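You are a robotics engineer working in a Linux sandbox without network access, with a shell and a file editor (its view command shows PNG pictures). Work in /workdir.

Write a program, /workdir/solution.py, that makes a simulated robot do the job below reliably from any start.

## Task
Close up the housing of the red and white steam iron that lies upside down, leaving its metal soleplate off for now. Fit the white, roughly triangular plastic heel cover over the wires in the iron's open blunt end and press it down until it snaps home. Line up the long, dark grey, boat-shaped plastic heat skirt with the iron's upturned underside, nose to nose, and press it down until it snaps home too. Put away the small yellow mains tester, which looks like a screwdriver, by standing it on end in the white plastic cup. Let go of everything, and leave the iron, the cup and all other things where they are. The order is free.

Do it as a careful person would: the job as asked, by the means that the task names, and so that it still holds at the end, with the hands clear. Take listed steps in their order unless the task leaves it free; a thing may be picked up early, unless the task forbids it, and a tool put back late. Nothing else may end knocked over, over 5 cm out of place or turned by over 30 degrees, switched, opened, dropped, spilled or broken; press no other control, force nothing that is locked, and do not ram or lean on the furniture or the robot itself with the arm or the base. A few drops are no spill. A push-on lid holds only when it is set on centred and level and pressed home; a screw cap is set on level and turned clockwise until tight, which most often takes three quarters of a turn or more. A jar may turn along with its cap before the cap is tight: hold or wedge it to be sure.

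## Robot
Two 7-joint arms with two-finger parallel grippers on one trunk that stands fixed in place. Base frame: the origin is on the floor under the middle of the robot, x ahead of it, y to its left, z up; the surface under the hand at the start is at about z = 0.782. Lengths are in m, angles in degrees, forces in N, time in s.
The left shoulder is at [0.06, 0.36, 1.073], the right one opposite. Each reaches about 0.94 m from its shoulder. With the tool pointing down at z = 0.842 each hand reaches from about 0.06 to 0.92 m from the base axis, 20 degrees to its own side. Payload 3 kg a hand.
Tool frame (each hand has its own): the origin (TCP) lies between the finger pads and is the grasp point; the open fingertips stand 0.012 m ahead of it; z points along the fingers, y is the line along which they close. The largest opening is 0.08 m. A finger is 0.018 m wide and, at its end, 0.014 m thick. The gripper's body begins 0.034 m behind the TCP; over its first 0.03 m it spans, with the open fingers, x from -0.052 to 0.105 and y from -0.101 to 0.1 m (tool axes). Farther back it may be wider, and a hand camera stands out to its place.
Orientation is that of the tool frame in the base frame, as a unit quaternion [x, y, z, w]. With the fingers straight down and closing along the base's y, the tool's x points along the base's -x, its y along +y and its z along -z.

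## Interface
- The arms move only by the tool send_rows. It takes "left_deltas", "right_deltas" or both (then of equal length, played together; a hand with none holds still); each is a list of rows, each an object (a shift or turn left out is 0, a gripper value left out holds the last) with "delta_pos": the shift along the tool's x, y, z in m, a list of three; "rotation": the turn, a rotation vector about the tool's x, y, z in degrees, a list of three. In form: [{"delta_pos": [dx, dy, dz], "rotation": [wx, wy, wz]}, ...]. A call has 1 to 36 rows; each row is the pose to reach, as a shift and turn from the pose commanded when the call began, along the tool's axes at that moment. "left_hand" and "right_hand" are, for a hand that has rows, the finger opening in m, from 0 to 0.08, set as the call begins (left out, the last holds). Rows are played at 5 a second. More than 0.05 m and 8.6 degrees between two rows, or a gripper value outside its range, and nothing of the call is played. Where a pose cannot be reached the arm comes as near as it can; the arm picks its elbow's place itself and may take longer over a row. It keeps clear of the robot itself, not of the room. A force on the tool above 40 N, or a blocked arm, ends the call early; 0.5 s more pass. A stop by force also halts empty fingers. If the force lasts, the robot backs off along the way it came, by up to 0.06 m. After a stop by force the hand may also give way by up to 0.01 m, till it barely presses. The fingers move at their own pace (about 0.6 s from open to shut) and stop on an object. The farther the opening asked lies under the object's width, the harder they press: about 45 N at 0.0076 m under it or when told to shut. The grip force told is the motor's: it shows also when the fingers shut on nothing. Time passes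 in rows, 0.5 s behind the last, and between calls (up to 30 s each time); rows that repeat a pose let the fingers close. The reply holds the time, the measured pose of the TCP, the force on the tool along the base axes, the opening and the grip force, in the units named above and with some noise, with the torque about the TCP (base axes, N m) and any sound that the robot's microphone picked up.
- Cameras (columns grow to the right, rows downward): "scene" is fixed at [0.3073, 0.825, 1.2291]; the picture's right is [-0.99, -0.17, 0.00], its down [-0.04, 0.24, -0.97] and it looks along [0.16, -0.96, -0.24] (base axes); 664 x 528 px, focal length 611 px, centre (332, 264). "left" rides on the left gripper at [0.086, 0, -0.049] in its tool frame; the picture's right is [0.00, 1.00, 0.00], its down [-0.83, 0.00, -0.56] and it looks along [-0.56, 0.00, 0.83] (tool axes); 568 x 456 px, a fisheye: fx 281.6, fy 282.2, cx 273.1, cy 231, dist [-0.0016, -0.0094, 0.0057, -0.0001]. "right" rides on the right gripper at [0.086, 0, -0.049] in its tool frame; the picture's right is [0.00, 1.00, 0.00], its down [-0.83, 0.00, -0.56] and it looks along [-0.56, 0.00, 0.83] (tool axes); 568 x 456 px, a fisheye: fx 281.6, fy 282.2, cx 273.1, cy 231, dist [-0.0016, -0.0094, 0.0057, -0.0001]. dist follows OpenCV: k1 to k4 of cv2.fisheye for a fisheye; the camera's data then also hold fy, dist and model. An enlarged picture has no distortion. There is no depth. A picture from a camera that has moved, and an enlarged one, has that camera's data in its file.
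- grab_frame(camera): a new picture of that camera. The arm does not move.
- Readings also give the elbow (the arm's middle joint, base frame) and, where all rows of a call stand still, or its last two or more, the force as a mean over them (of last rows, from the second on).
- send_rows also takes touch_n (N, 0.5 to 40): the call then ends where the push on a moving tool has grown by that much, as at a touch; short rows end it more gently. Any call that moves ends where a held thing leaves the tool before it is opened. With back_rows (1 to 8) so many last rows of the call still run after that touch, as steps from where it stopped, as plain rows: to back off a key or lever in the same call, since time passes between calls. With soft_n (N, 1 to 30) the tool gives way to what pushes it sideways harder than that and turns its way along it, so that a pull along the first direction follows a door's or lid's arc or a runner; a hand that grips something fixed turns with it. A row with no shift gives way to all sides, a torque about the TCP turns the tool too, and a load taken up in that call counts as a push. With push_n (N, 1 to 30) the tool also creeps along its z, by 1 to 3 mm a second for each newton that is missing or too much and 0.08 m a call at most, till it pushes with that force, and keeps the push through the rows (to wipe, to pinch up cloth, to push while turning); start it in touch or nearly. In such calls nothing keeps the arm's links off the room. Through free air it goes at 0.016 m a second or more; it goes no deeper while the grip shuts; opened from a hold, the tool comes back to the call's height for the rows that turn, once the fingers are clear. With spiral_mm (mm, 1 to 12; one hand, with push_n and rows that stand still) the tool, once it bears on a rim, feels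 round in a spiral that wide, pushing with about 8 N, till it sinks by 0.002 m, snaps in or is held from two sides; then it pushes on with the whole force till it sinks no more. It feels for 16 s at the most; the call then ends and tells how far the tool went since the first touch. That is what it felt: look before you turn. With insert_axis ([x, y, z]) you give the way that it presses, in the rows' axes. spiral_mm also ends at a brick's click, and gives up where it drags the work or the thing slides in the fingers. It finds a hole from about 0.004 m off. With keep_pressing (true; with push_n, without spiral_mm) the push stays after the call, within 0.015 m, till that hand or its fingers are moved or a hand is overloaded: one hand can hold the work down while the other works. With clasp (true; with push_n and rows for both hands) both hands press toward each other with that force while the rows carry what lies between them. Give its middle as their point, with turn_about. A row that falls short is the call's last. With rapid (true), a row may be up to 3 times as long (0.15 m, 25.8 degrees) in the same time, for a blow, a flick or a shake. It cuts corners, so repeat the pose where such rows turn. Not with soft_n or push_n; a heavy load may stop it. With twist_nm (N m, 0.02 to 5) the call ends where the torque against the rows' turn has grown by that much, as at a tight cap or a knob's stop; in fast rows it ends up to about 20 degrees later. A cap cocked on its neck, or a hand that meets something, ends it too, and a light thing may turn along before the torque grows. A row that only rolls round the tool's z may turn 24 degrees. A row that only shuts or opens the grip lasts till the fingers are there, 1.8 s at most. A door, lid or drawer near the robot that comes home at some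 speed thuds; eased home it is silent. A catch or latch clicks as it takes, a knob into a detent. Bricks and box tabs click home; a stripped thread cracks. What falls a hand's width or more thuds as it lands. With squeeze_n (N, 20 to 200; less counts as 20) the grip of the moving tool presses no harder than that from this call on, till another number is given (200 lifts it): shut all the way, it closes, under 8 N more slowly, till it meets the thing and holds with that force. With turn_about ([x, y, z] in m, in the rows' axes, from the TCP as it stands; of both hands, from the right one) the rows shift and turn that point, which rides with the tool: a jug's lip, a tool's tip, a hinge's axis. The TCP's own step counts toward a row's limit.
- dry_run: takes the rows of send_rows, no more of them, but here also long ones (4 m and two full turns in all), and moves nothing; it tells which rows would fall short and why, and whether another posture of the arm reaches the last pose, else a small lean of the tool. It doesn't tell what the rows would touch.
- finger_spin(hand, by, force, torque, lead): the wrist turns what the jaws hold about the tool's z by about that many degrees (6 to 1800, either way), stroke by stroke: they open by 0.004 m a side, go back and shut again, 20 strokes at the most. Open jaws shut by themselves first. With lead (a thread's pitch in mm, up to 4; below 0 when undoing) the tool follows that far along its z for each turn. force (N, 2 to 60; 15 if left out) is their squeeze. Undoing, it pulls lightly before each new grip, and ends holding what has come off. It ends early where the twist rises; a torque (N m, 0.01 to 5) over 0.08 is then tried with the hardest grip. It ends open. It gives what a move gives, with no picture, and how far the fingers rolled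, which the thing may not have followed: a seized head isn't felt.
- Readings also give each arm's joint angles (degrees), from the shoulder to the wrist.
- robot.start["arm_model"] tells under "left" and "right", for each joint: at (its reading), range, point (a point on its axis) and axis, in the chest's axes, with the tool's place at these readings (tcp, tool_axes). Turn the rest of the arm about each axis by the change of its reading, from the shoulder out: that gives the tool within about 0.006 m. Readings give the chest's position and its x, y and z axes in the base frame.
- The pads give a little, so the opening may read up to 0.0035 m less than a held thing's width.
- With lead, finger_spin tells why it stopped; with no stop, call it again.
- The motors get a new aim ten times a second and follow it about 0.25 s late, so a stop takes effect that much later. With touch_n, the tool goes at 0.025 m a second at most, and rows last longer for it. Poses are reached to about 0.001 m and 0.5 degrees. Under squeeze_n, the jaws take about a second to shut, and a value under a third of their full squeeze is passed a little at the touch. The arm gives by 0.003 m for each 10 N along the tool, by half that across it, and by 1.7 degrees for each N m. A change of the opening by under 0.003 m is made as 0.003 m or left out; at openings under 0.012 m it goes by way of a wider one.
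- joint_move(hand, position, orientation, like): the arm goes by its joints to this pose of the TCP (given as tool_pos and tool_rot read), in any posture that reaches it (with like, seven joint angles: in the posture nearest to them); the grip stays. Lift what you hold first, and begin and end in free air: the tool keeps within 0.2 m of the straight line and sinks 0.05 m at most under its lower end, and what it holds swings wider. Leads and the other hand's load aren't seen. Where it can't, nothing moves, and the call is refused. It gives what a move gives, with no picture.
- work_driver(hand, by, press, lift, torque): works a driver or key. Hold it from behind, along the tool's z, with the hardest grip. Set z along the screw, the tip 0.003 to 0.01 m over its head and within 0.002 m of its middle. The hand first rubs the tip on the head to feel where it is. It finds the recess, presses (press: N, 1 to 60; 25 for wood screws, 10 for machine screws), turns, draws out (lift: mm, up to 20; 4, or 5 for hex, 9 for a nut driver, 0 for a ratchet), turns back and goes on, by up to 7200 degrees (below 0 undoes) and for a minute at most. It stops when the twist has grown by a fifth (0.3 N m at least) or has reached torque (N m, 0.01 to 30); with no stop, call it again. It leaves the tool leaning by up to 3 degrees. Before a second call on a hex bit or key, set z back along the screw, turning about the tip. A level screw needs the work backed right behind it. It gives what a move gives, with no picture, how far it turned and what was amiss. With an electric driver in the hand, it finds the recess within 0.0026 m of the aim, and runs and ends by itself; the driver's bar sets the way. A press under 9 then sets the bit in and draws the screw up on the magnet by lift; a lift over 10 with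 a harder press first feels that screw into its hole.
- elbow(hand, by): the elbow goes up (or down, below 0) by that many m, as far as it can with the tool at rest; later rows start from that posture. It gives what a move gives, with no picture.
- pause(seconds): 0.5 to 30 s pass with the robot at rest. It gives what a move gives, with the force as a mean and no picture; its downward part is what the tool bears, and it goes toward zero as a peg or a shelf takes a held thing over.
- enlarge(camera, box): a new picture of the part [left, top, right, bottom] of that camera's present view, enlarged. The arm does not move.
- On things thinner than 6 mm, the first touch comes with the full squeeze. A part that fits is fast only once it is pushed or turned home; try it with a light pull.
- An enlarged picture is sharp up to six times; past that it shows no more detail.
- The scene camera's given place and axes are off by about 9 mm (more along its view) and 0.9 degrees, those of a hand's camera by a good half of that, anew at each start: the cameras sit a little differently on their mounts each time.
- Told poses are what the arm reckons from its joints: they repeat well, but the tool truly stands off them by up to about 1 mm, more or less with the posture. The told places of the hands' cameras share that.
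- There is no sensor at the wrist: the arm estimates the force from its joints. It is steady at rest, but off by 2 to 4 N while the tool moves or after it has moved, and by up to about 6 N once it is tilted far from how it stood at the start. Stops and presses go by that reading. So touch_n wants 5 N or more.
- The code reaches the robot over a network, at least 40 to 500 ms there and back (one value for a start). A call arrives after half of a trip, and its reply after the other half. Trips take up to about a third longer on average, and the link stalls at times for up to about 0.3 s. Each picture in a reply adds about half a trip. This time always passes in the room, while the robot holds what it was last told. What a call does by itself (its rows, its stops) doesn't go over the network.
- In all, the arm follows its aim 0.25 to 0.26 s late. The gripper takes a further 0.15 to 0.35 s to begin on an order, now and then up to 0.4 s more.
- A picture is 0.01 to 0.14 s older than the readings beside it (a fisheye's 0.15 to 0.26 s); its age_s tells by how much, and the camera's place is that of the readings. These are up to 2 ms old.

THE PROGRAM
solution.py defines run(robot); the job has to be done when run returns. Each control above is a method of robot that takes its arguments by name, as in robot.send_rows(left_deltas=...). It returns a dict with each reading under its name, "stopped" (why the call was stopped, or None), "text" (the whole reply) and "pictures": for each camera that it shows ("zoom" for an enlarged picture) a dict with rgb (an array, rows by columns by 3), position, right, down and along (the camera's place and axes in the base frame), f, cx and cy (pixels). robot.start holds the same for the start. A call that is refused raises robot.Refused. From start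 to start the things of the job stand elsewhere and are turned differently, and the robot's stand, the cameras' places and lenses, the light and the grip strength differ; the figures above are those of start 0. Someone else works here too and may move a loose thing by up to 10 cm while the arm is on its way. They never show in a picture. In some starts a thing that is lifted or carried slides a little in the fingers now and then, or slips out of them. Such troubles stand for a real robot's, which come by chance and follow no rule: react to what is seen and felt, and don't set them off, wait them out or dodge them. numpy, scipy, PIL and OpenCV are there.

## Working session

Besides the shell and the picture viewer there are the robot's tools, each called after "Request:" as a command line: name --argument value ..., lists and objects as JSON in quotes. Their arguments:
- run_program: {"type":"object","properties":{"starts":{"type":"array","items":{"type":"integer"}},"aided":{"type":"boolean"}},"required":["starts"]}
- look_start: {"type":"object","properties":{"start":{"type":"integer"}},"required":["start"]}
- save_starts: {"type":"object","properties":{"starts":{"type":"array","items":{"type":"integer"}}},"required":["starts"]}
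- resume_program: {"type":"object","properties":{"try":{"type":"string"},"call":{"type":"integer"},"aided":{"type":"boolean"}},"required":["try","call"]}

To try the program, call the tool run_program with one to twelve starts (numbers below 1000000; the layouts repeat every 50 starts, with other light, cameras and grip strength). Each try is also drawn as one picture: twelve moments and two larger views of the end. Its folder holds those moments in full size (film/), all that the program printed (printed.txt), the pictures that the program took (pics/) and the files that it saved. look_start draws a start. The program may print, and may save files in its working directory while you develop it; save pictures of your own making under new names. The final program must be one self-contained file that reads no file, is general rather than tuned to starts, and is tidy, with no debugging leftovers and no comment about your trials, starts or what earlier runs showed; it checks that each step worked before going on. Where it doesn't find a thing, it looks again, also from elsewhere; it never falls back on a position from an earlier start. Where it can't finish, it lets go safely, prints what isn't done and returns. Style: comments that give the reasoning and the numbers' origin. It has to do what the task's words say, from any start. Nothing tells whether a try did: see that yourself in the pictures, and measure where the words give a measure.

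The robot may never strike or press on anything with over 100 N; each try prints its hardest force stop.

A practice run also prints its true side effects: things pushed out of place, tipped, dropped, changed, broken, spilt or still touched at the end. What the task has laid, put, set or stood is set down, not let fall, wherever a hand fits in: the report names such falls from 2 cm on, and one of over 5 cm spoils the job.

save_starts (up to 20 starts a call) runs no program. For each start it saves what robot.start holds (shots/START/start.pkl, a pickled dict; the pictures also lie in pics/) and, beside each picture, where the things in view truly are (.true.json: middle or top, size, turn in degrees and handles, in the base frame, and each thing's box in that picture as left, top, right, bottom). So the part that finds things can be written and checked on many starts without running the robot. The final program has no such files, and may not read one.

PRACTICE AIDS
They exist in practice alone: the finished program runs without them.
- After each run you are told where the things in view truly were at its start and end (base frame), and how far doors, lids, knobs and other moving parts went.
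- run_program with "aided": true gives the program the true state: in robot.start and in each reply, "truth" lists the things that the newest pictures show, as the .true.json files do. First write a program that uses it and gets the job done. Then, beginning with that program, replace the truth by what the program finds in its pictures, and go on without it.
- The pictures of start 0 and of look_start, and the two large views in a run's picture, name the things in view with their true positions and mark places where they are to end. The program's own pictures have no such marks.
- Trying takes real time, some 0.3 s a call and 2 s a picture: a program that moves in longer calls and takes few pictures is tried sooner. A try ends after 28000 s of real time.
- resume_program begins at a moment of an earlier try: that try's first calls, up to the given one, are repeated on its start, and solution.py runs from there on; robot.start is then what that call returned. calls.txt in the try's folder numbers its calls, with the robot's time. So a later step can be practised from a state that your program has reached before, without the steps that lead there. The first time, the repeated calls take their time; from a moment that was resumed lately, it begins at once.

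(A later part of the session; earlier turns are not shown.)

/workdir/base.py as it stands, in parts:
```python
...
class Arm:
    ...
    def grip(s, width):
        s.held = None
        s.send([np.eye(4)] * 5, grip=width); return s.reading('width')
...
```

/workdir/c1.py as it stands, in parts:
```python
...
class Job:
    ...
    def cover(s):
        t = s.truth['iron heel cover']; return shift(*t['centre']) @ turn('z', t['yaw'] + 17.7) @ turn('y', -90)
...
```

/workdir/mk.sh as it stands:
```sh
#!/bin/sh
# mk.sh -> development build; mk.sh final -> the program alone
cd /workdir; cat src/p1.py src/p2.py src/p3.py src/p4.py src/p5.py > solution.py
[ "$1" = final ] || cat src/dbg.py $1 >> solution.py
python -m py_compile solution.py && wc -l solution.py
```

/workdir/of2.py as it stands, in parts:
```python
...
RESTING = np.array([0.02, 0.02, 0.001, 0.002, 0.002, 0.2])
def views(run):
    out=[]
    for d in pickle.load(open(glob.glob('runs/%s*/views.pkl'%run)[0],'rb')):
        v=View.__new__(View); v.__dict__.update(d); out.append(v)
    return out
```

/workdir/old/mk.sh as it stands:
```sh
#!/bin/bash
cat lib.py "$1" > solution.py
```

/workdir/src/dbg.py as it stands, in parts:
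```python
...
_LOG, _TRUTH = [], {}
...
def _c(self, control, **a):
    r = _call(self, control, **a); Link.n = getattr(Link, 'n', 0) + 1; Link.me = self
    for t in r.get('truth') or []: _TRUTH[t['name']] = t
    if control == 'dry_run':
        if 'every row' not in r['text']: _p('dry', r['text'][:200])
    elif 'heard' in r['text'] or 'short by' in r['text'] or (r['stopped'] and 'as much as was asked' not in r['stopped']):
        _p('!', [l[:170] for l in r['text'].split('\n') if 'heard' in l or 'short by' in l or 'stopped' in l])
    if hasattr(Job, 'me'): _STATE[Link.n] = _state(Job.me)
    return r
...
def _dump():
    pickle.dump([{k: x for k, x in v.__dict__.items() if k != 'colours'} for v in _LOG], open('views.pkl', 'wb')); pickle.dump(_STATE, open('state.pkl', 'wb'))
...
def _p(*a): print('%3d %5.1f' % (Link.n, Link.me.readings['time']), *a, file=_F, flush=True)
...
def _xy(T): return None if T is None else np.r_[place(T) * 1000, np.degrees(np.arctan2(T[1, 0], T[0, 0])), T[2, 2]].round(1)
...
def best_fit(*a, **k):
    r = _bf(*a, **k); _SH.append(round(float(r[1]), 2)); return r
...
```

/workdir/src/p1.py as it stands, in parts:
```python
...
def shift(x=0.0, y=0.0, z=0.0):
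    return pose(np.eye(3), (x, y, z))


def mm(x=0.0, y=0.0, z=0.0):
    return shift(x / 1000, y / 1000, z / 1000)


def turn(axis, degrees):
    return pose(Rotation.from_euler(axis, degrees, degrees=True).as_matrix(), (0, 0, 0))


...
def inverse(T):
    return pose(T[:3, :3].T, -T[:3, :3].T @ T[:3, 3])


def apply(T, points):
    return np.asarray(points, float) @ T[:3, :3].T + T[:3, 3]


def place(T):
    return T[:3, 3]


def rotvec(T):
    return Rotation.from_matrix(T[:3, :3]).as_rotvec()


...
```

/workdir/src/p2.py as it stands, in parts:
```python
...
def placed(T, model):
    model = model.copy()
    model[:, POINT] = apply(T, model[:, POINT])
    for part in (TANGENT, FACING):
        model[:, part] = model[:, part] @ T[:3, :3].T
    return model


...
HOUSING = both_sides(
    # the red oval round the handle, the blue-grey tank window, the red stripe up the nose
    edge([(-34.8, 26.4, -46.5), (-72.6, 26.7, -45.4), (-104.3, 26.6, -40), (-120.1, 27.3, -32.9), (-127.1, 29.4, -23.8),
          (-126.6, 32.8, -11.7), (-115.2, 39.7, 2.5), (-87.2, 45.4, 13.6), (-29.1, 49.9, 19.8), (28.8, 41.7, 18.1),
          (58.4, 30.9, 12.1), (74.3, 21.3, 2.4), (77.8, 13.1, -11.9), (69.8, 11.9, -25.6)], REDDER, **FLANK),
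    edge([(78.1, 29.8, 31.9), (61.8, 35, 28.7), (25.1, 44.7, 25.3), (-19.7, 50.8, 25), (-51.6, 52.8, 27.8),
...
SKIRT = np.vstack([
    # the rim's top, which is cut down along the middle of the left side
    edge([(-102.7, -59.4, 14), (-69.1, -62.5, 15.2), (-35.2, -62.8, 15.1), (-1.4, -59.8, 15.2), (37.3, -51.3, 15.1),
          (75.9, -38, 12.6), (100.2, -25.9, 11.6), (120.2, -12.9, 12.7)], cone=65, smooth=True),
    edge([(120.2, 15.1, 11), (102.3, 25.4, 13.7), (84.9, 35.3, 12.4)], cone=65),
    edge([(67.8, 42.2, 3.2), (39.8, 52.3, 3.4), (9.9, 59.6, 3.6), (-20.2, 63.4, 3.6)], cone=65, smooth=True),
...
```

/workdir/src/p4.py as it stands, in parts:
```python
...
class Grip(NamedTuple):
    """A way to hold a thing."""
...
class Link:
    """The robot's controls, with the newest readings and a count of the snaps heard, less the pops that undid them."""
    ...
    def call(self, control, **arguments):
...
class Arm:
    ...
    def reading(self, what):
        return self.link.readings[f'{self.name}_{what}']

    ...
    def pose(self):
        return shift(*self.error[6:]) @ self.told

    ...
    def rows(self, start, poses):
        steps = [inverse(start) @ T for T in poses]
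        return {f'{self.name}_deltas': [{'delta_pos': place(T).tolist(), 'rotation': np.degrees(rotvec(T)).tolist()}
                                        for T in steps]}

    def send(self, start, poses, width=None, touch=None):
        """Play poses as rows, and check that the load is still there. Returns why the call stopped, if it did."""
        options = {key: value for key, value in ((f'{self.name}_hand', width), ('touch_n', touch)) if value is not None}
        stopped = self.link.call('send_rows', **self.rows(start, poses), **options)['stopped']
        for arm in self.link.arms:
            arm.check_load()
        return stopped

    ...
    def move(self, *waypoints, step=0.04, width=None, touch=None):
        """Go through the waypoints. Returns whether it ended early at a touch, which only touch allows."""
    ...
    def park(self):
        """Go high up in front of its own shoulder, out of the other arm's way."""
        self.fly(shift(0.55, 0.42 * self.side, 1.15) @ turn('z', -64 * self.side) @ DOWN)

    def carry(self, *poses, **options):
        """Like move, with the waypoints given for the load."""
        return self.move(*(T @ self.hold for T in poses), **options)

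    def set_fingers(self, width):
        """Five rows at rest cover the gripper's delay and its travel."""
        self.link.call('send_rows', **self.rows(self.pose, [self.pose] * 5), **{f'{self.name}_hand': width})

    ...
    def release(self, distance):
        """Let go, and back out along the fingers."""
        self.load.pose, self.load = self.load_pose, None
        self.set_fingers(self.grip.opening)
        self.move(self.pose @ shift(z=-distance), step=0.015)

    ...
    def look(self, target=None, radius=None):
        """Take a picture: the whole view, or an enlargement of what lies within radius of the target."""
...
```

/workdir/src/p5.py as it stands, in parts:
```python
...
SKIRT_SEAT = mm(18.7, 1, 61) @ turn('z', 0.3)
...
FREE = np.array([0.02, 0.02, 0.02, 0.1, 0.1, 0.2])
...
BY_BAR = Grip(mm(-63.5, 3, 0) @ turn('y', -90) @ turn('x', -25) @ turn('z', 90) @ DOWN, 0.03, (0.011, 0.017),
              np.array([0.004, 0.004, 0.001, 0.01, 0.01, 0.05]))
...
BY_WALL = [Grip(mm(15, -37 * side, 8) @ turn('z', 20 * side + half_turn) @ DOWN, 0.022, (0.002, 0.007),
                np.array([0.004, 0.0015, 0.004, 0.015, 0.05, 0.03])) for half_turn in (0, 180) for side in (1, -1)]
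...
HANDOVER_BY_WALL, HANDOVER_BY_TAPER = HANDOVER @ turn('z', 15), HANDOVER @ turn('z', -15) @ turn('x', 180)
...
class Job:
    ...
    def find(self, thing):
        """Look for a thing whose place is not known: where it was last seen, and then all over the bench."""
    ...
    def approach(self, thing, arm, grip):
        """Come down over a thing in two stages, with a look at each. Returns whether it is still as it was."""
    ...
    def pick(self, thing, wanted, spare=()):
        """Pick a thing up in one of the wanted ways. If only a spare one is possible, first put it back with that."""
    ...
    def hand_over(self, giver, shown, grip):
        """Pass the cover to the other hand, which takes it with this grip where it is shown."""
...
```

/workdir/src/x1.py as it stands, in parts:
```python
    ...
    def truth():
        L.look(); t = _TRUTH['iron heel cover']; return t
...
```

```bash
cd /workdir; cut -c1-135 runs/028_start1/trace.txt | grep -v " track "; echo; cut -c1-150 runs/028_start0/trace.txt | grep -v " track iron"| head -120
```

```text
 26  50.6 calibrate [ 1.97  3.58 -0.18  3.13  9.01 -6.38  0.6   0.71 -0.38] [-0.23  3.83 -4.03  3.23 -4.86  8.72  0.    0.    0.  ] 0.0
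 26  50.6 spot iron True [895.2 -13.7 866.6  65.7   1. ] [0.25, 0.81]
 26  50.6 spot cup True [385.7  64.1 781.5   0.2   1. ] [0.5]
 26  50.6 spot heat skirt True [882.4  16.4 928.2  57.1   1. ] [0.16, 0.65]
 34  93.8 close_on right heat skirt 0.0027 [0]
 39 101.8 see_in_hand right heat skirt [-0.6 -0.  -1.1  0.2  0.5 -0.1] [0.7]
 39 101.8 see_on_iron [-0.5  0.6 10.9 -0.   0.3  0.1] true [ 0.4 -0.4 10. ]
 42 105.5 see_in_hand right heat skirt [-0.8 -0.3 -2.5  0.2  1.5 -0.4] [0.61]
 42 105.5 see_on_iron [-0.7  0.3  3.3 -0.3  1.2 -0.1] true [ 0.4 -0.4  4. ]
 47 113.8 see_on_iron [-1.   1.4  0.5 -0.1 -0.4  1.4] true [ 0.3 -0.1  1. ]
 60 132.7 ! ['heard: snap']
 61 134.2 press_home True [0.5, -2.0, 1.7]
 65 146.4 spot heel cover True [541.2 148.6 790.8 -38.    1. ] [0.61, 0.73]
 73 163.0 close_on left heel cover 0.0039 [2]
 77 174.1 see_in_hand left heel cover [ 1.5 -0.4 -1.3  0.4 -0.  -0.5] [0.72]
 79 181.0 close_on right heel cover 0.0144 [1]
 85 195.6 see_in_hand right heel cover [ 1.1 -1.5 -0.2 -0.1 -0.3 -0.7] [0.76]
 85 195.6 see_on_iron [-25.2 202.9  58.4  -0.7  -0.1  -2. ] true [-28.6 199.6  58. ]
 85 195.6 bar_in_hand [ 0.4 -0.7 -0.6 -0.1 -0.2 -1.5] [0.75]
 88 199.7 bar_in_hand [ 1.4 -0.9 -0.8 -0.5 -0.3 -0.4] [0.79]
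 91 203.1 bar_in_hand [ 0.4 -0.7 -0.3  0.1 -0.2 -1.3] [0.78]
 99 215.9 ! ['heard: snap']
100 217.4 press_home True [0.9, 0.1, 0.5]
106 233.2 spot mains tester True [487.8 -79.3 788.1 179.6   1. ] [0.54]
113 248.7 close_on right mains tester 0.012 [8]
118 260.9 see_in_hand right mains tester [ 0.2 -0.  -0.8  0.2 -0.2  0.7] [0.48]
127 282.7 tester_in_cup True

 26  42.1 calibrate [-7.53  0.55  0.86  2.9  -1.3  -8.22  0.16  1.45 -0.18] [ 5.65  1.05 -1.35 -8.4  -6.07  0.32  0.    0.    0.  ] 0.0004878749813618
 26  42.1 spot iron True [894.8 -62.7 866.5  66.1   1. ] [0.19, 0.74]
 26  42.1 spot cup True [363.4  18.2 781.6  -0.5   1. ] [0.5]
 26  42.1 spot heat skirt True [882.  -33.1 927.9  57.2   1. ] [0.16, 0.63]
 30  76.1 track heat skirt [881.6 -33.5 928.3  57.2   1. ] [0.71]
 32  77.8 track heat skirt [881.2 -33.9 928.8  57.2   1. ] [0.66, 0.66]
 34  82.7 close_on right heat skirt 0.0025 [0]
 39  90.0 see_in_hand right heat skirt [ -0.2  -0.5 -12.3  -0.4   0.5   0. ] [0.66]
 39  90.0 see_on_iron [ 0.7 -0.5  0.9 -0.6  0.2 -0.2] true [ 0.4 -0.4  1. ]
 39  90.0 SETBACK the heat skirt has slid in the fingers
 49 111.3 track heat skirt [901.8 -45.3 930.8  66.3   1. ] [0.69, 0.7]
 51 113.2 track heat skirt [901.6 -45.5 930.9  66.3   1. ] [0.64, 0.64]
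 53 118.0 close_on right heat skirt 0.0025 [0]
 58 124.5 see_in_hand right heat skirt [-0.7  1.4 -1.5  0.3  0.7  0.2] [0.64]
 58 124.5 see_on_iron [-1.4  1.2 10.2  0.2  0.3  0.3] true [-0.   0.5  9. ]
 61 127.2 see_in_hand right heat skirt [-0.9  1.2 -2.1  0.6  0.8  0.2] [0.64]
 61 127.2 see_on_iron [-0.1 -0.   4.7  0.3 -0.2  0.2] true [ 0.8 -1.3  4. ]
 66 133.9 see_on_iron [-0.7  1.   0.8 -0.1 -0.2  0.1] true [1.3 0.  1. ]
 79 148.6 ! ['heard: snap']
 80 149.8 press_home True [1.0, -0.4, 1.5]
 84 161.0 spot heel cover True [541.   99.7 791.3 -37.7   1. ] [0.6, 0.7]
 87 167.5 track heel cover [540.2  99.4 791.2 -37.7   1. ] [0.98, 0.87]
 89 169.2 track heel cover [540.8  99.9 790.1 -37.6   1. ] [0.9, 0.84]
 91 173.9 close_on left heel cover 0.004 [2]
 95 184.4 see_in_hand left heel cover [ 1.6  0.4 -3.8  1.1 -2.5  0.2] [0.66]
 97 189.9 close_on right heel cover 0.0143 [1]
103 203.8 see_in_hand right heel cover [ 2.8 -0.5 -0.3  0.1 -0.2 -0.3] [0.79]
103 203.8 see_on_iron [-34.2 199.7  55.4  -0.5   0.1  -0.5] true [-30.4 200.2  55. ]
103 203.8 bar_in_hand [ 2.2 -0.1 -0.5  0.1 -0.1 -1. ] [0.8]
106 206.8 bar_in_hand [ 2.5 -0.1 -0.6 -0.1 -0.2  0.9] [0.83]
111 212.6 see_in_hand right heel cover [ 2.7 -0.5 -0.3  0.1 -0.1 -0.4] [0.78]
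111 212.6 see_on_iron [-34.2 201.2  56.3   0.3   0.7  -0. ] true [-29.9 201.5  55. ]
111 212.6 bar_in_hand [ 2.2 -0.  -0.4  0.1 -0.1 -1. ] [0.8]
114 215.6 bar_in_hand [ 4.2 -0.3 -0.7 -0.1 -0.1  2.4] [0.76]
118 220.1 see_in_hand right heel cover [ 6.8 -0.7 -0.3  0.1 -0.1 -0.4] [0.77]
118 220.1 see_on_iron [-35.3 200.8  53.2  -0.1   0.2   0.2] true [-30.8 201.1  52. ]
118 220.1 SETBACK the heel cover sits badly in the fingers
120 226.6 ! ['heard: thud', 'stopped in row 9 (right hand): the held thing left the tool; the commanded pose is now the measured one']
120 226.6 SETBACK the heel cover slipped out of the right hand
123 234.3 spot heel cover True [563.4 -55.7 791.3 164.6  -1. ] [0.92, 0.03, 0.98]
127 244.0 track heel cover [563.8 -54.9 787.9 164.8  -1. ] [0.66, 0.75, 0.01, 0.78]
129 245.8 track heel cover [564.1 -55.2 786.2 164.8  -1. ] [0.63, 0.66, 0.01, 0.67]
132 253.7 SETBACK the left hand missed the heel cover
137 266.2 spot heel cover True [ 597.1  -48.9  788.5 -173.6   -1. ] [0.12, 0.14, 0.81, 0.01, 0.82]
137 266.2 track heel cover [ 597.1  -48.9  788.5 -173.6   -1. ] []
140 270.0 track heel cover [ 598.6  -48.5  789.7 -174.3   -1. ] [0.76, 0.03, 0.78]
142 271.7 track heel cover [ 596.6  -48.9  785.9 -174.2   -1. ] [0.58, 0.57, 0.02, 0.6]
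144 276.6 close_on left heel cover 0.0578 [6]
145 278.4 ! ['stopped in row 7 (left hand): the held thing left the tool; the commanded pose is now the measured one']
145 278.4 SETBACK the heel cover slipped out of the left hand
150 290.9 spot heel cover True [ 581.6  -45.8  792.5 -179.    -1. ] [0.78, 0.03, 0.92]
153 297.8 track heel cover [ 582.6  -46.1  787.8 -178.6   -1. ] [0.49, 0.66, 0.01, 0.75]
155 299.6 track heel cover [ 582.8  -46.1  786.2 -178.6   -1. ] [0.62, 0.65, 0.02, 0.66]
157 303.4 ! ['stopped in row 1 (left hand): the force on the tool passed its limit at 40 N (the readings are from after the stop); the commanded pose 
157 303.4 close_on left heel cover 0.0758 [6]
162 316.7 see_in_hand left heel cover [ 24.4  -0.5 -24.2  -0.3  -0.2   0.8] [0.38]
165 324.5 SETBACK the right hand missed the heel cover
177 350.8 spot heel cover True [ 590.1  -20.5  813.  -175.8   -1. ] [0.16, 0.17, 0.27, 0.43, 0.09, 0.41]
177 350.8 track heel cover [ 590.1  -20.5  813.  -175.8   -1. ] []
180 357.2 spot heel cover True [ 598.   -44.3  791.  -174.9   -1. ] [0.25, 0.4, 0.72, 0.06, 0.79]
180 357.2 track heel cover [ 598.   -44.3  791.  -174.9   -1. ] []
183 358.9 track heel cover [ 598.4  -45.6  789.5 -174.6   -1. ] [0.78, 0.03, 0.79]
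185 360.6 track heel cover [ 599.5  -45.1  788.3 -174.7   -1. ] [0.74, 0.05, 0.75]
187 365.5 close_on left heel cover 0.0598 [6]
188 367.1 ! ['stopped in row 5 (left hand): the held thing left the tool; the commanded pose is now the measured one']
188 367.1 SETBACK the heel cover slipped out of the left hand
192 378.2 spot heel cover True [ 584.2  -46.7  791.6 -175.7   -1. ] [0.77, 0.02, 0.92]
195 385.1 track heel cover [ 584.9  -46.4  787.7 -175.6   -1. ] [0.54, 0.66, 0.01, 0.72]
197 386.9 track heel cover [ 585.5  -46.3  785.8 -175.5   -1. ] [0.6, 0.65, 0.02, 0.66]
200 396.2 SETBACK the left hand missed the heel cover
201 397.7 SETBACK the left arm fell short of its goal
206 409.6 track heel cover [ 595.4  -48.5  785.7 -174.2   -1. ] [0.37, 0.63, 0.07, 0.63]
208 411.3 track heel cover [ 597.   -47.9  786.3 -172.7   -1. ] [0.62, 0.63, 0.08, 0.63]
210 415.9 close_on left heel cover 0.0575 [6]
211 417.5 ! ['stopped in row 6 (left hand): the held thing left the tool; the commanded pose is now the measured one']
211 417.5 SETBACK the heel cover slipped out of the left hand
215 428.3 spot heel cover True [ 585.1  -50.7  791.7 -175.    -1. ] [0.77, 0.02, 0.92]
218 435.2 track heel cover [ 586.6  -50.3  787.9 -174.8   -1. ] [0.56, 0.64, 0.01, 0.71]
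220 437.0 track heel cover [ 586.5  -50.2  786.1 -174.8   -1. ] [0.59, 0.63, 0.01, 0.64]
222 440.8 ! ['stopped in row 1 (left hand): the force on the tool passed its limit at 40 N (the readings are from after the stop); the commanded pose 
222 440.8 close_on left heel cover 0.0757 [6]
227 453.7 see_in_hand left heel cover [ 18.5   2.4 -23.9  -0.4   0.2   0.8] [0.36]
230 461.5 SETBACK the right hand missed the heel cover
242 487.9 spot heel cover True [ 585.5  -25.8  811.7 -175.5   -1. ] [0.15, 0.17, 0.33, 0.49, 0.27, 0.51]
242 487.9 track heel cover [ 585.5  -25.8  811.7 -175.5   -1. ] []
245 494.4 spot heel cover True [ 591.6  -51.   788.9 -174.3   -1. ] [0.24, 0.32, 0.7, 0.05, 0.67]
245 494.4 track heel cover [ 591.6  -51.   788.9 -174.3   -1. ] []
248 496.2 track heel cover [ 594.6  -50.4  790.9 -174.8   -1. ] [0.67, 0.75, 0.04, 0.77]
250 497.9 track heel cover [ 594.7  -50.3  788.2 -174.8   -1. ] [0.74, 0.07, 0.75]
252 502.8 close_on left heel cover 0.0542 [6]
253 504.3 ! ['stopped in row 5 (left hand): the held thing left the tool; the commanded pose is now the measured one']
253 504.3 SETBACK the heel cover slipped out of the left hand
257 515.4 spot heel cover True [ 586.7  -49.1  791.6 -176.2   -1. ] [0.8, 0.03, 0.92]
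260 522.3 track heel cover [ 588.   -49.1  788.3 -175.6   -1. ] [0.56, 0.65, 0.02, 0.68]
262 524.0 track heel cover [ 587.6  -48.8  786.  -176.1   -1. ] [0.64, 0.65, 0.02, 0.62]
264 529.4 close_on left heel cover 0.0496 [6]
265 531.0 ! ['stopped in row 6 (left hand): the held thing left the tool; the commanded pose is now the measured one']
265 531.0 SETBACK the heel cover slipped out of the left hand
269 541.9 spot heel cover True [ 584.   -47.3  791.7 -176.    -1. ] [0.73, 0.03, 0.88]
272 548.8 track heel cover [ 585.2  -47.1  788.  -175.8   -1. ] [0.58, 0.66, 0.01, 0.71]
274 550.6 track heel cover [ 585.5  -46.9  785.9 -175.8   -1. ] [0.61, 0.66, 0.02, 0.67]
276 554.6 ! ['stopped in row 1 (left hand): the force on the tool passed its limit at 40 N (the readings are from after the stop); the commanded pose 
276 554.6 close_on left heel cover 0.0578 [6]
281 567.3 SETBACK the heel cover does not show in the left hand
292 593.9 spot heel cover False [541.4  98.6 787.7 -37.5  -1. ] [0.3, 0.15, 0.18, 0.28, 0.34]
292 593.9 SETBACK the heel cover is no longer where it was
296 603.0 spot heel cover True [ 591.7  -44.1  790.6 -176.2   -1. ] [0.53, 0.48, 0.1, 0.54]
299 610.4 track heel cover [ 598.4  -46.7  789.7 -173.8   -1. ] [0.55, 0.76, 0.04, 0.76]
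301 612.1 track heel cover [ 600.6  -46.4  788.3 -174.    -1. ] [0.71, 0.04, 0.72]
303 616.8 close_on left heel cover 0.0615 [6]
304 618.2 ! ['stopped in row 5 (left hand): the held thing left the tool; the commanded pose is now the measured one']
304 618.2 SETBACK the heel cover slipped out of the left hand
308 629.1 spot heel cover True [ 578.7  -49.4  791.7 -173.8   -1. ] [0.9, 0.02, 0.98]
311 635.9 track heel cover [ 579.4  -49.2  787.8 -173.7   -1. ] [0.63, 0.75, 0.0, 0.77]
313 637.6 track heel cover [ 579.4  -49.3  785.7 -173.6   -1. ] [0.59, 0.65, 0.02, 0.66]
315 642.5 ! ['stopped in row 1 (left hand): the force on the tool passed its limit at 40 N (the readings are from after the stop); the commanded pose 
316 645.9 SETBACK the left hand missed the heel cover
317 647.5 SETBACK the left arm fell short of its goal
322 659.0 spot heel cover True [ 598.3  -69.8  788.5 -172.    -1. ] [0.11, 0.25, 0.63, 0.07, 0.6]
322 659.0 track heel cover [ 598.3  -69.8  788.5 -172.    -1. ] []
```

View /workdir/runs/028_start1/film.png

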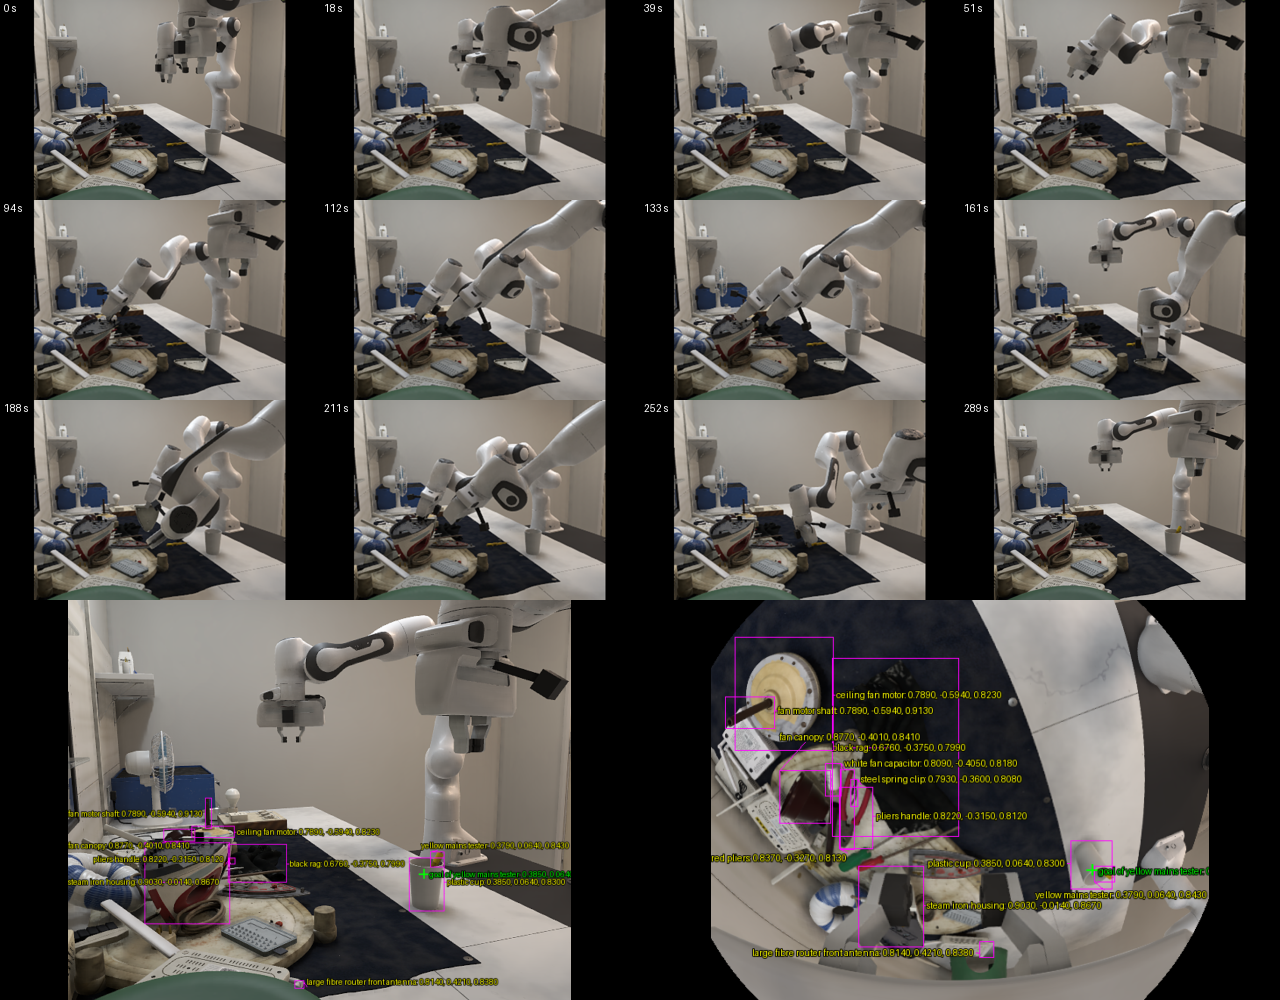

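```bash
cd /workdir; cat > t.py <<'E'
exec(open('of2.py').read())
V={v.n:v for v in views('028_start0')}
print([(n,v.tag,v.hand) for n,v in V.items() if 120<n<230])
ims=[cv2.resize(V[n].rgb,(480,385)) for n in (123,129,142,161,162,227) if n in V]
while len(ims)<6: ims.append(ims[0]*0)
cv2.imwrite('pics/a.png',np.vstack([np.hstack(ims[:3]),np.hstack(ims[3:])])[...,::-1])
for n in (123,127,129,137,142,150,161,162,177,227):
    if n in V: t=V[n].truth['iron heel cover']; print(n,t['centre'],t['yaw'],t['tilt'],t['foot_top_z'])
E
python t.py; cut -c1-150 runs/028_start0/trace.txt | tail -32
```

```text
[(123, 'find', 'right'), (127, 'approach', 'left'), (129, 'approach', 'left'), (137, 'approach', 'left'), (140, 'approach', 'left'), (142, 'approach', 'left'), (150, 'find', 'left'), (153, 'approach', 'left'), (155, 'approach', 'left'), (161, 'hand_over', 'right'), (162, 'hand_over', 'left'), (177, 'approach', 'left'), (180, 'approach', 'left'), (183, 'approach', 'left'), (185, 'approach', 'left'), (192, 'find', 'left'), (195, 'approach', 'left'), (197, 'approach', 'left'), (206, 'approach', 'left'), (208, 'approach', 'left'), (215, 'find', 'left'), (218, 'approach', 'left'), (220, 'approach', 'left'), (226, 'hand_over', 'right'), (227, 'hand_over', 'left')]
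123 [0.563, -0.056, 0.788] -15.0 88 [0.778, 0.797]
127 [0.563, -0.056, 0.788] -15.0 88 [0.778, 0.797]
129 [0.563, -0.056, 0.788] -15.0 88 [0.778, 0.797]
137 [0.596, -0.05, 0.788] 6.0 88 [0.778, 0.797]
142 [0.596, -0.05, 0.788] 6.0 88 [0.778, 0.797]
150 [0.582, -0.046, 0.788] 1.0 88 [0.778, 0.797]
161 [0.596, -0.046, 0.788] 5.0 88 [0.778, 0.797]
162 [0.596, -0.046, 0.788] 5.0 88 [0.778, 0.797]
177 [0.596, -0.046, 0.788] 5.0 88 [0.778, 0.797]
227 [0.591, -0.051, 0.788] 5.0 88 [0.778, 0.797]
346 704.2 track heel cover [ 584.1  -72.4  787.1 -171.6   -1. ] [0.79, 0.01, 0.79]
348 705.9 track heel cover [ 584.7  -72.3  786.  -171.5   -1. ] [0.64, 0.67, 0.02, 0.69]
349 708.1 SETBACK something is in the way at the heel cover
354 719.3 track heel cover [ 584.4  -73.6  789.  -170.3   -1. ] [0.48, 0.55, 0.04, 0.58]
356 721.1 track heel cover [ 583.3  -71.4  789.5 -171.4   -1. ] [0.53, 0.56, 0.06, 0.56]
357 723.4 SETBACK something is in the way at the heel cover
362 735.4 track heel cover [ 584.4  -72.7  787.5 -171.7   -1. ] [0.75, 0.01, 0.78]
364 737.1 track heel cover [ 584.2  -73.   785.9 -171.6   -1. ] [0.72, 0.02, 0.74]
365 739.3 SETBACK something is in the way at the heel cover
370 750.1 track heel cover [ 582.2  -72.8  786.1 -171.6   -1. ] [0.55, 0.55, 0.02, 0.55]
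372 751.8 track heel cover [ 583.9  -72.   790.2 -171.6   -1. ] [0.4, 0.59, 0.1, 0.61]
373 754.0 SETBACK something is in the way at the heel cover
375 759.9 spot mains tester True [ 487.8 -131.3  788.6 -180.     1. ] [0.47]
378 766.9 track mains tester [ 488.1 -130.2  788.8  179.7    1. ] [0.67, 0.67]
380 768.6 track mains tester [ 488.6 -130.   788.6  179.2    1. ] [0.64, 0.63]
381 770.9 SETBACK something is in the way at the mains tester
386 780.1 track mains tester [ 489.  -130.5  788.1  179.4    1. ] [0.69, 0.7]
388 781.8 track mains tester [ 489.2 -130.2  788.3  179.1    1. ] [0.67, 0.67]
390 786.5 close_on right mains tester 0.0119 [9]
398 799.4 track mains tester [ 487.9 -131.6  788.  -179.7    1. ] [0.64, 0.66]
400 801.1 track mains tester [ 487.8 -131.3  788.3 -179.6    1. ] [0.61, 0.62]
401 803.5 SETBACK something is in the way at the mains tester
406 812.9 track mains tester [ 487.8 -131.9  788.2 -179.7    1. ] [0.66, 0.67]
408 814.6 track mains tester [ 488.2 -131.4  788.6 -179.7    1. ] [0.67, 0.67]
410 819.4 close_on right mains tester 0.0117 [9]
418 832.4 track mains tester [ 487.8 -130.5  788.6  178.9    1. ] [0.52, 0.51]
420 834.1 track mains tester [ 487.9 -131.   788.5 -179.6    1. ] [0.63, 0.66]
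422 838.8 close_on right mains tester 0.0119 [8]
427 850.1 track cup [363.   17.6 781.9  -0.5   1. ] [0.6, 0.6]
427 850.1 see_in_hand right mains tester [ 0.8 -0.1 -1.8 -0.1  0.   0.2] [0.39]
436 868.8 track cup [363.   19.  783.1   3.7   1. ] [0.56, 0.57]
436 868.8 tester_in_cup True
```

View /workdir/pics/a.png

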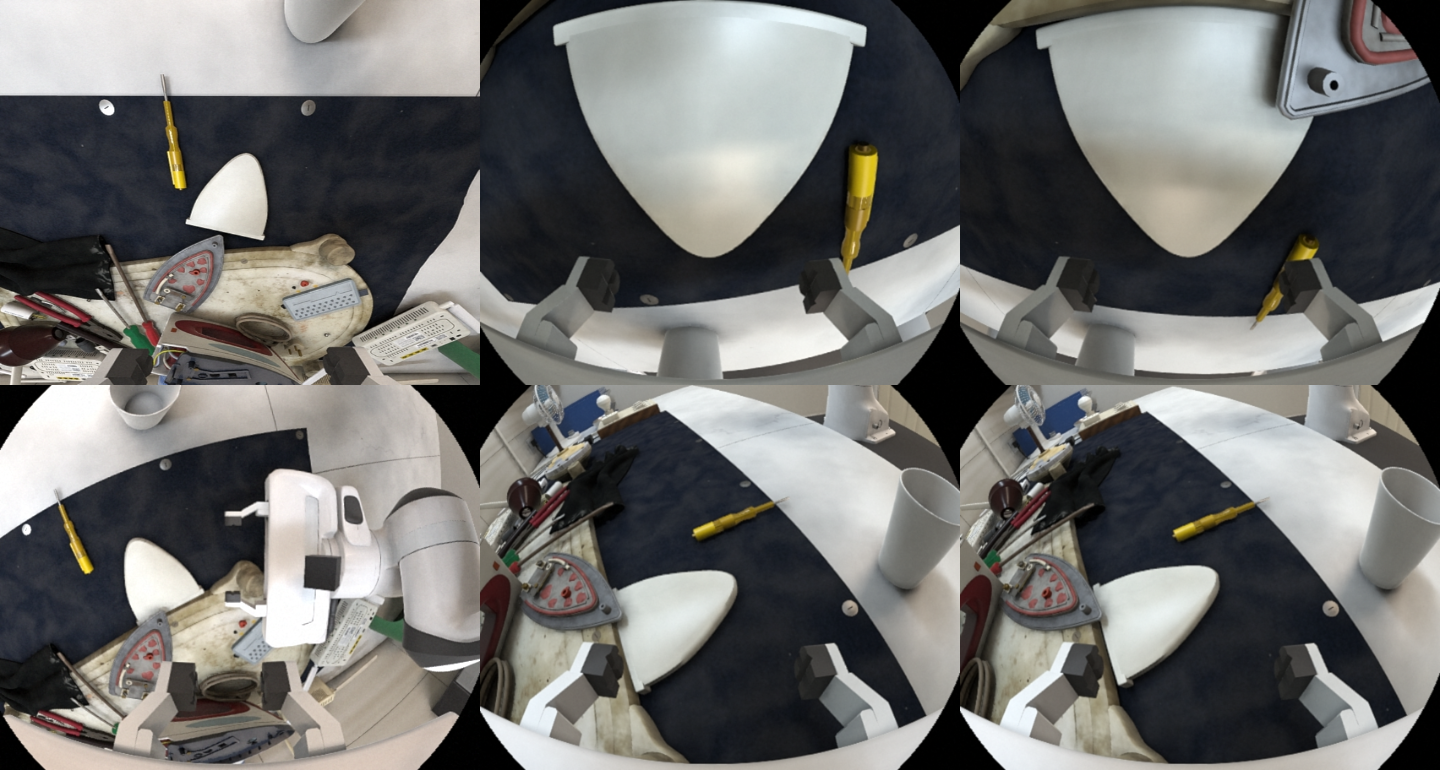

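```bash
cd /workdir
cat > t.py <<'E'
exec(open('of2.py').read())
for f in ('p4','p5'): exec(open('src/%s.py'%f).read())
np.set_printoptions(suppress=True,precision=1,linewidth=200)
IR=np.vstack([HOUSING, placed(SKIRT_SEAT, SKIRT)])
def e(T,T0): D=inverse(T0)@T; return np.r_[place(D)*1000,np.degrees(rotvec(D))].round(1)
H=mm(-147,0,55)
for run in ('026','027','028_start1','028_start0'):
    V=views(run); 
    for a,b in zip(V,V[1:]):
        if a.hand=='right' and b.hand=='left' and a.tag==b.tag and a.tag in('see_iron','iron_views') and b.n==a.n+1:
            h=b.truth['steam iron housing']; I=shift(*h['centre'])@turn('z',h['yaw'])@mm(0,6.5,0)
            tcp=apply(inverse(I),place(a.tool))*1000
            if tcp[0]>-130: continue
            both,s2=best_fit(IR,[I],RESTING,[a,b],'right'); one,s1=best_fit(IR,[both@mm(1.5,-1.5,0)@turn('z',.5)],RESTING,[a],'right')
            one2,_=best_fit(IR,[both@mm(-1.5,1.5,0)@turn('z',-.5)],RESTING,[a],'right')
            print(run,a.n,tcp.round(),'both-true',e(both@H,I@H)[[0,1,2,5]],'one-both',e(one@H,both@H)[[0,1,2,5]],e(one2@H,both@H)[[0,1,2,5]],round(s1,2))
E
python t.py
```

```text
026 90 [-177.  203.  115.] both-true [-1.3 -2.6 -0.6  1.3] one-both [-0.4  0.4 -0.  -0.5] [-0.2  2.8  0.  -0.3] 0.62
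026 93 [-170.   -3.   97.] both-true [ 0.2 -0.4  0.2 -0.2] one-both [ 0.1  0.1  0.  -0.1] [ 0.1  0.1  0.  -0.1] 0.58
026 96 [-154.    2.   65.] both-true [-0.3 -0.   0.6 -0.2] one-both [-0.  -0.   0.1 -0. ] [-0.  -0.   0.2 -0. ] 0.51
027 2 [-170.    2.   98.] both-true [ 0.2 -0.8  0.2  0.2] one-both [-0.1  0.4  0.2 -0.3] [-0.1  0.6  0.2 -0.4] 0.58
027 5 [-154.    1.   65.] both-true [-0.  -0.2  0.5 -0.1] one-both [-0.  -0.   0.1 -0. ] [ 0.   0.   0.1 -0. ] 0.48
027 8 [-147.    2.   61.] both-true [-0.5 -0.4  0.5 -0.2] one-both [-0.1 -0.2  0.1  0.1] [-0.1 -0.2  0.1  0.1] 0.46
027 10 [-147.    2.   61.] both-true [-0.5 -0.4  0.5 -0.3] one-both [-0.1 -0.2  0.1  0.2] [-0.1 -0.2  0.1  0.2] 0.46
027 13 [-147.    2.   64.] both-true [-0.4 -0.3  0.6 -0.3] one-both [-0.1 -0.1  0.2  0.1] [-0.1 -0.2  0.2  0.1] 0.48
027 31 [-146.    3.   58.] both-true [-0.1  0.7  0.5 -0.4] one-both [-0.1 -0.1  0.3  0.1] [ 0.2  2.4  0.6 -1.6] 0.48
027 33 [-146.    2.   58.] both-true [ 0.3  0.1  0.7 -0.4] one-both [-0.1 -0.1  0.3  0.1] [ 0.   2.2  0.7 -1.5] 0.47
027 36 [-145.    3.   60.] both-true [ 0.9 -0.6  0.9  0.8] one-both [ 0.1  0.9  0.7 -0.9] [ 0.2  3.7  0.7 -2.8] 0.45
028_start1 84 [-176.  204.  124.] both-true [-0.6  0.  -0.5 -0.5] one-both [ 1.  -3.5  0.1  1.2] [-1.7  3.4  0.   0.6] 0.57
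028_start1 87 [-170.    0.  103.] both-true [ 0.7 -1.1 -0.2 -0.3] one-both [ 0.1  0.1 -0.1 -0.1] [ 0.1  0.1 -0.1 -0.1] 0.56
028_start1 90 [-153.    3.   73.] both-true [ 0.3 -0.5  0.4 -0.5] one-both [ 0.6  0.1  0.1 -0.1] [ 0.   0.4  0.3 -0.3] 0.46
028_start0 102 [-177.  204.  124.] both-true [ 2.  -0.2 -0.2  0.1] one-both [ 2.1 -4.2  0.1  2.4] [-1.6  0.3 -0.   1. ] 0.49
028_start0 105 [-166.    4.  106.] both-true [ 0.5 -0.3  1.2  0.3] one-both [ 0.4  1.5  0.1 -0.9] [ 0.4  1.6  0.1 -0.9] 0.58
028_start0 110 [-176.  204.  124.] both-true [ 1.3  0.1 -0.2  0.2] one-both [ 1.  -4.1  0.   2.1] [-0.7  0.1  0.   0.9] 0.47
028_start0 113 [-168.    4.  107.] both-true [ 0.3 -0.1  1.2  0.3] one-both [-0.1  0.4  0.3 -0.3] [ 0.2  1.2  0.2 -0.7] 0.58
028_start0 117 [-178.  205.  125.] both-true [ 2.2  0.  -0.2  0. ] one-both [-0.3 -2.2  0.2  1.3] [-1.8  0.3 -0.   1.1] 0.48
```

```bash
cd /workdir; python - <<'E'
s=open('src/dbg.py').read()
s=s.replace("    if hasattr(Job, 'me')","""    elif r['stopped']:
        h = 'left' if 'left_deltas' in a else 'right'; _p('touch', r['stopped'][:30], r[h + '_tool_pos'], r[h + '_wrist_force'], len(a[h + '_deltas']))
    if hasattr(Job, 'me')""")
s+='''
def _fast(robot):
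    """start 1 without the survey"""
    j = Job(robot); j.calibrated = True
    j.left.error = np.array([1.97, 3.58, -0.18, 3.13, 9.01, -6.38, 0.6, 0.71, -0.38]) / 1000; j.right.error = np.array([-0.23, 3.83, -4.03, 3.23, -4.86, 8.72, 0, 0, 0]) / 1000
    j.housing.pose = mm(895.2, -13.7, 866.8) @ turn('z', 65.7); j.cup.pose = mm(385.7, 64.1, 782)
    j.cover.pose = j.cover.home = mm(541, 149, 790) @ turn('z', -38); j.tester.pose = j.tester.home = mm(487.5, -80, 788.5) @ turn('z', 180)
    return j
def _t(name='iron heel cover'):
    t = _TRUTH[name]; return t['centre'], t['yaw'], t['tilt'], t['foot_top_z']
'''
open('src/dbg.py','w').write(s)
E
cat > src/x3.py <<'E'
def trial(j, grip, slide, squeeze=None):
    L = j.left
    while not j.approach(j.cover, L, grip): pass
    j.cover.pose[2, 3] = 0.789
    T = j.cover.pose; goal = T @ grip.pose; off = T @ slide @ grip.pose
    L.move(shift(z=0.03) @ off, off, step=0.01, touch=7); L.move(goal, step=0.003)
    before = _t()
    L.link.call('send_rows', **L.rows(L.pose, [L.pose] * 8), left_hand=0.0, **({'squeeze_n': squeeze} if squeeze else {})); w = L.reading('width')
    L.look(); shut = _t()
    low = L.pose; L.move(shift(z=0.08) @ low, step=0.02) if 0 else L.send(low, [shift(z=z) @ low for z in (.005, .02, .05, .08, .08, .08, .08, .08, .08, .08)])
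    L.look(); print('width', w, L.reading('width'), L.reading('grasp_force'), before, shut, _t())
    if L.reading('width') > 0.004: L.move(low, step=0.02)
    L.set_fingers(grip.opening); L.move(shift(z=0.1) @ L.pose); j.cover.astray = False
def run(robot):
  try:
    j = _fast(robot); L, R = j.left, j.right
    j.pick(j.cover, [(L, BY_WALL[0])]); j.hand_over(L, HANDOVER_BY_WALL, BY_BAR); L.park()
    lay = shift(0.52, 0.10, 0.782 + 0.058) @ turn('z', 60) @ turn('y', 125)
    R.carry(shift(z=0.05) @ lay, lay); R.release(0.05); R.park(); j.cover.astray = True; j.find(j.cover); print(_t(), _xy(j.cover.pose))
    print('call', Link.n)
    for x in (26, 23):
        trial(j, Grip(mm(x, 0, -7.5) @ turn('z', 180), 0.08, (0, 1), FREE), mm(9))
    for y in (64.5, 63.5):
        trial(j, Grip(mm(-58.3, y, -7.5) @ turn('z', 90), 0.022, (0, 1), FREE), mm(y=3))
  finally: _dump()
E
./mk.sh src/x3.py
```

```text
1284 solution.py
```

Request:
run_program --starts '[1]' --aided true

```text
start 1: the program crashed; ended at 53 s after 20 calls; force stops 0; side effects: none; picture: runs/029_start1/film.png
truly, at the start (base frame, m): steam iron housing middle [0.901, -0.016, 0.867], turned 66.0 degrees; yellow mains tester middle [0.486, -0.08, 0.788], turned -90.0 degrees; plastic cup middle [0.385, 0.064, 0.83], turned 39.0 degrees; iron soleplate middle [0.713, -0.085, 0.815], turned 147.0 degrees; black rag middle [0.676, -0.375, 0.799], its own corners [[0.662, -0.21, 0.785], [0.586, -0.525, 0.785], [0.706, -0.524, 0.785], [0.779, -0.232, 0.809]], 56% lying open; large fibre router front antenna middle [0.814, 0.421, 0.838], turned to 4.4 degrees (shut 4.0, open 95.0); iron heel cover middle [0.541, 0.149, 0.789], turned -56.0 degrees; bit case lid middle [0.779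, 0.15, 0.819], turned to -0.0 degrees (shut 0.0, open 165.0); red steam seal middle [0.733, 0.112, 0.809], turned -90.0 degrees; screwdriver bit case middle [0.776, 0.158, 0.81], turned -63.0 degrees; large fibre router middle [0.885, 0.346, 0.831], turned -40.0 degrees; steel spring clip middle [0.793, -0.36, 0.808], turned -148.0 degrees; pliers handle middle [0.822, -0.315, 0.812], turned to 0.0 degrees (shut 0.0, open 32.0); iron heat skirt middle [0.882, 0.016, 0.941], turned 57.0 degrees; long red screwdriver middle [0.783, -0.189, 0.816], turned -87.0 degrees
truly, at the end (base frame, m): steam iron housing middle [0.901, -0.016, 0.867], turned 66.0 degrees; yellow mains tester middle [0.486, -0.08, 0.788], turned -90.0 degrees; plastic cup middle [0.385, 0.064, 0.83], turned 39.0 degrees; iron heel cover middle [0.523, 0.117, 0.788], turned 66.0 degrees; red steam seal middle [0.733, 0.112, 0.809], turned -90.0 degrees; small screw middle [0.744, 0.096, 0.809], turned 120.0 degrees; bit case lid middle [0.779, 0.15, 0.819], turned to -0.0 degrees (shut 0.0, open 165.0); screwdriver bit case middle [0.776, 0.158, 0.81], turned -63.0 degrees; iron soleplate middle [0.713, -0.085, 0.815], turned 147.0 degrees; iron heat skirt middle [0.882, 0.016, 0.941], turned 57.0 degrees; brass terminal screw middle [0.789, -0.11, 0.823], turned to 360.0 degrees (shut 0.0, open 1080.0); large fibre router front antenna middle [0.814, 0.421, 0.838], turned to 4.4 degrees (shut 4.0, open 95.0); steel terminal screw middle [0.767, -0.143, 0.823], turned to 0.0 degrees (shut 0.0, open 1080.0); large fibre router middle [0.885, 0.346, 0.831], turned -40.0 degrees; braided iron cord middle [0.897, 0.006, 0.825]; iron plug middle [0.936, 0.115, 0.826], turned 146.0 degrees
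truly, parts that move: large fibre router front antenna turns from 4 (shut) to 95 (open) degrees: 4.4 at the start, 4.4 to 4.4 on the way, 4.4 at the end; bit case lid turns from 0 (shut) to 165 (open) degrees: -0 at the start, -0 to -0 on the way, -0 at the end; pliers handle turns from 0 (shut) to 32 (open) degrees: 0 at the start, 0 to 0 on the way, 0 at the end; fan motor shaft turns from 0 (shut) to 360 (open) degrees: -0 at the start, -0 to -0 on the way, -0 at the end; iron thermostat dial turns from 0 (shut) to 240 (open) degrees: 0 at the start, 0 to 0 on the way, 0 at the end; large fibre router back antenna turns from 18 (shut) to 95 (open) degrees: 17.7 at the start, 17.7 to 17.7 on the way, 17.7 at the end; brass terminal screw turns from 0 (shut) to 1080 (open) degrees: 360 at the start, 360 to 360 on the way, 360 at the end; steel terminal screw turns from 0 (shut) to 1080 (open) degrees: 0 at the start, 0 to 0 on the way, 0 at the end
Traceback (most recent call last):
  File "solution.py", line 1278, in run
    R.carry(shift(z=0.05) @ lay, lay); R.release(0.05); R.park(); j.cover.astray = True; j.find(j.cover); print(_t(), _xy(j.cover.pose))
                                       ~~~~~~~~~^^^^^^
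  File "solution.py", line 661, in release
    self.move(self.pose @ shift(z=-distance), step=0.015)
    ~~~~~~~~~^^^^^^^^^^^^^^^^^^^^^^^^^^^^^^^^^^^^^^^^^^^^
  File "solution.py", line 617, in move
    raise Setback(f'the {self.name} arm fell short of its goal')
<run_path>.Setback: the right arm fell short of its goal
```

```bash
cd /workdir; cat runs/029_start1/trace.txt | cut -c1-220 | tail -3; python - <<'E'
s=open('src/x3.py').read()
a=s.index("    j.pick(j.cover"); b=s.index("    for x in (26")
s=s[:a]+"    R.park(); j.cover.astray = True; j.find(j.cover); print(_t(), _xy(j.cover.pose), Link.n)\n"+s[b:]
s=s.replace("j = _fast(robot);","j = _fast(robot); j.left.lens = j.right.lens = None; j.left.look(); j.right.look();")
open('src/x3.py','w').write(s)
E
./mk.sh src/x3.py
```

```text
 14  33.8 close_on right heel cover 0.0144 [1]
 20  52.7 ! ['right hand out of reach, approached as far as the arm can: row 4 (row 4: the arm is stretched; short by 0.011 m and 0.0 degrees)']
 20  52.7 SETBACK the right arm fell short of its goal
1281 solution.py
```

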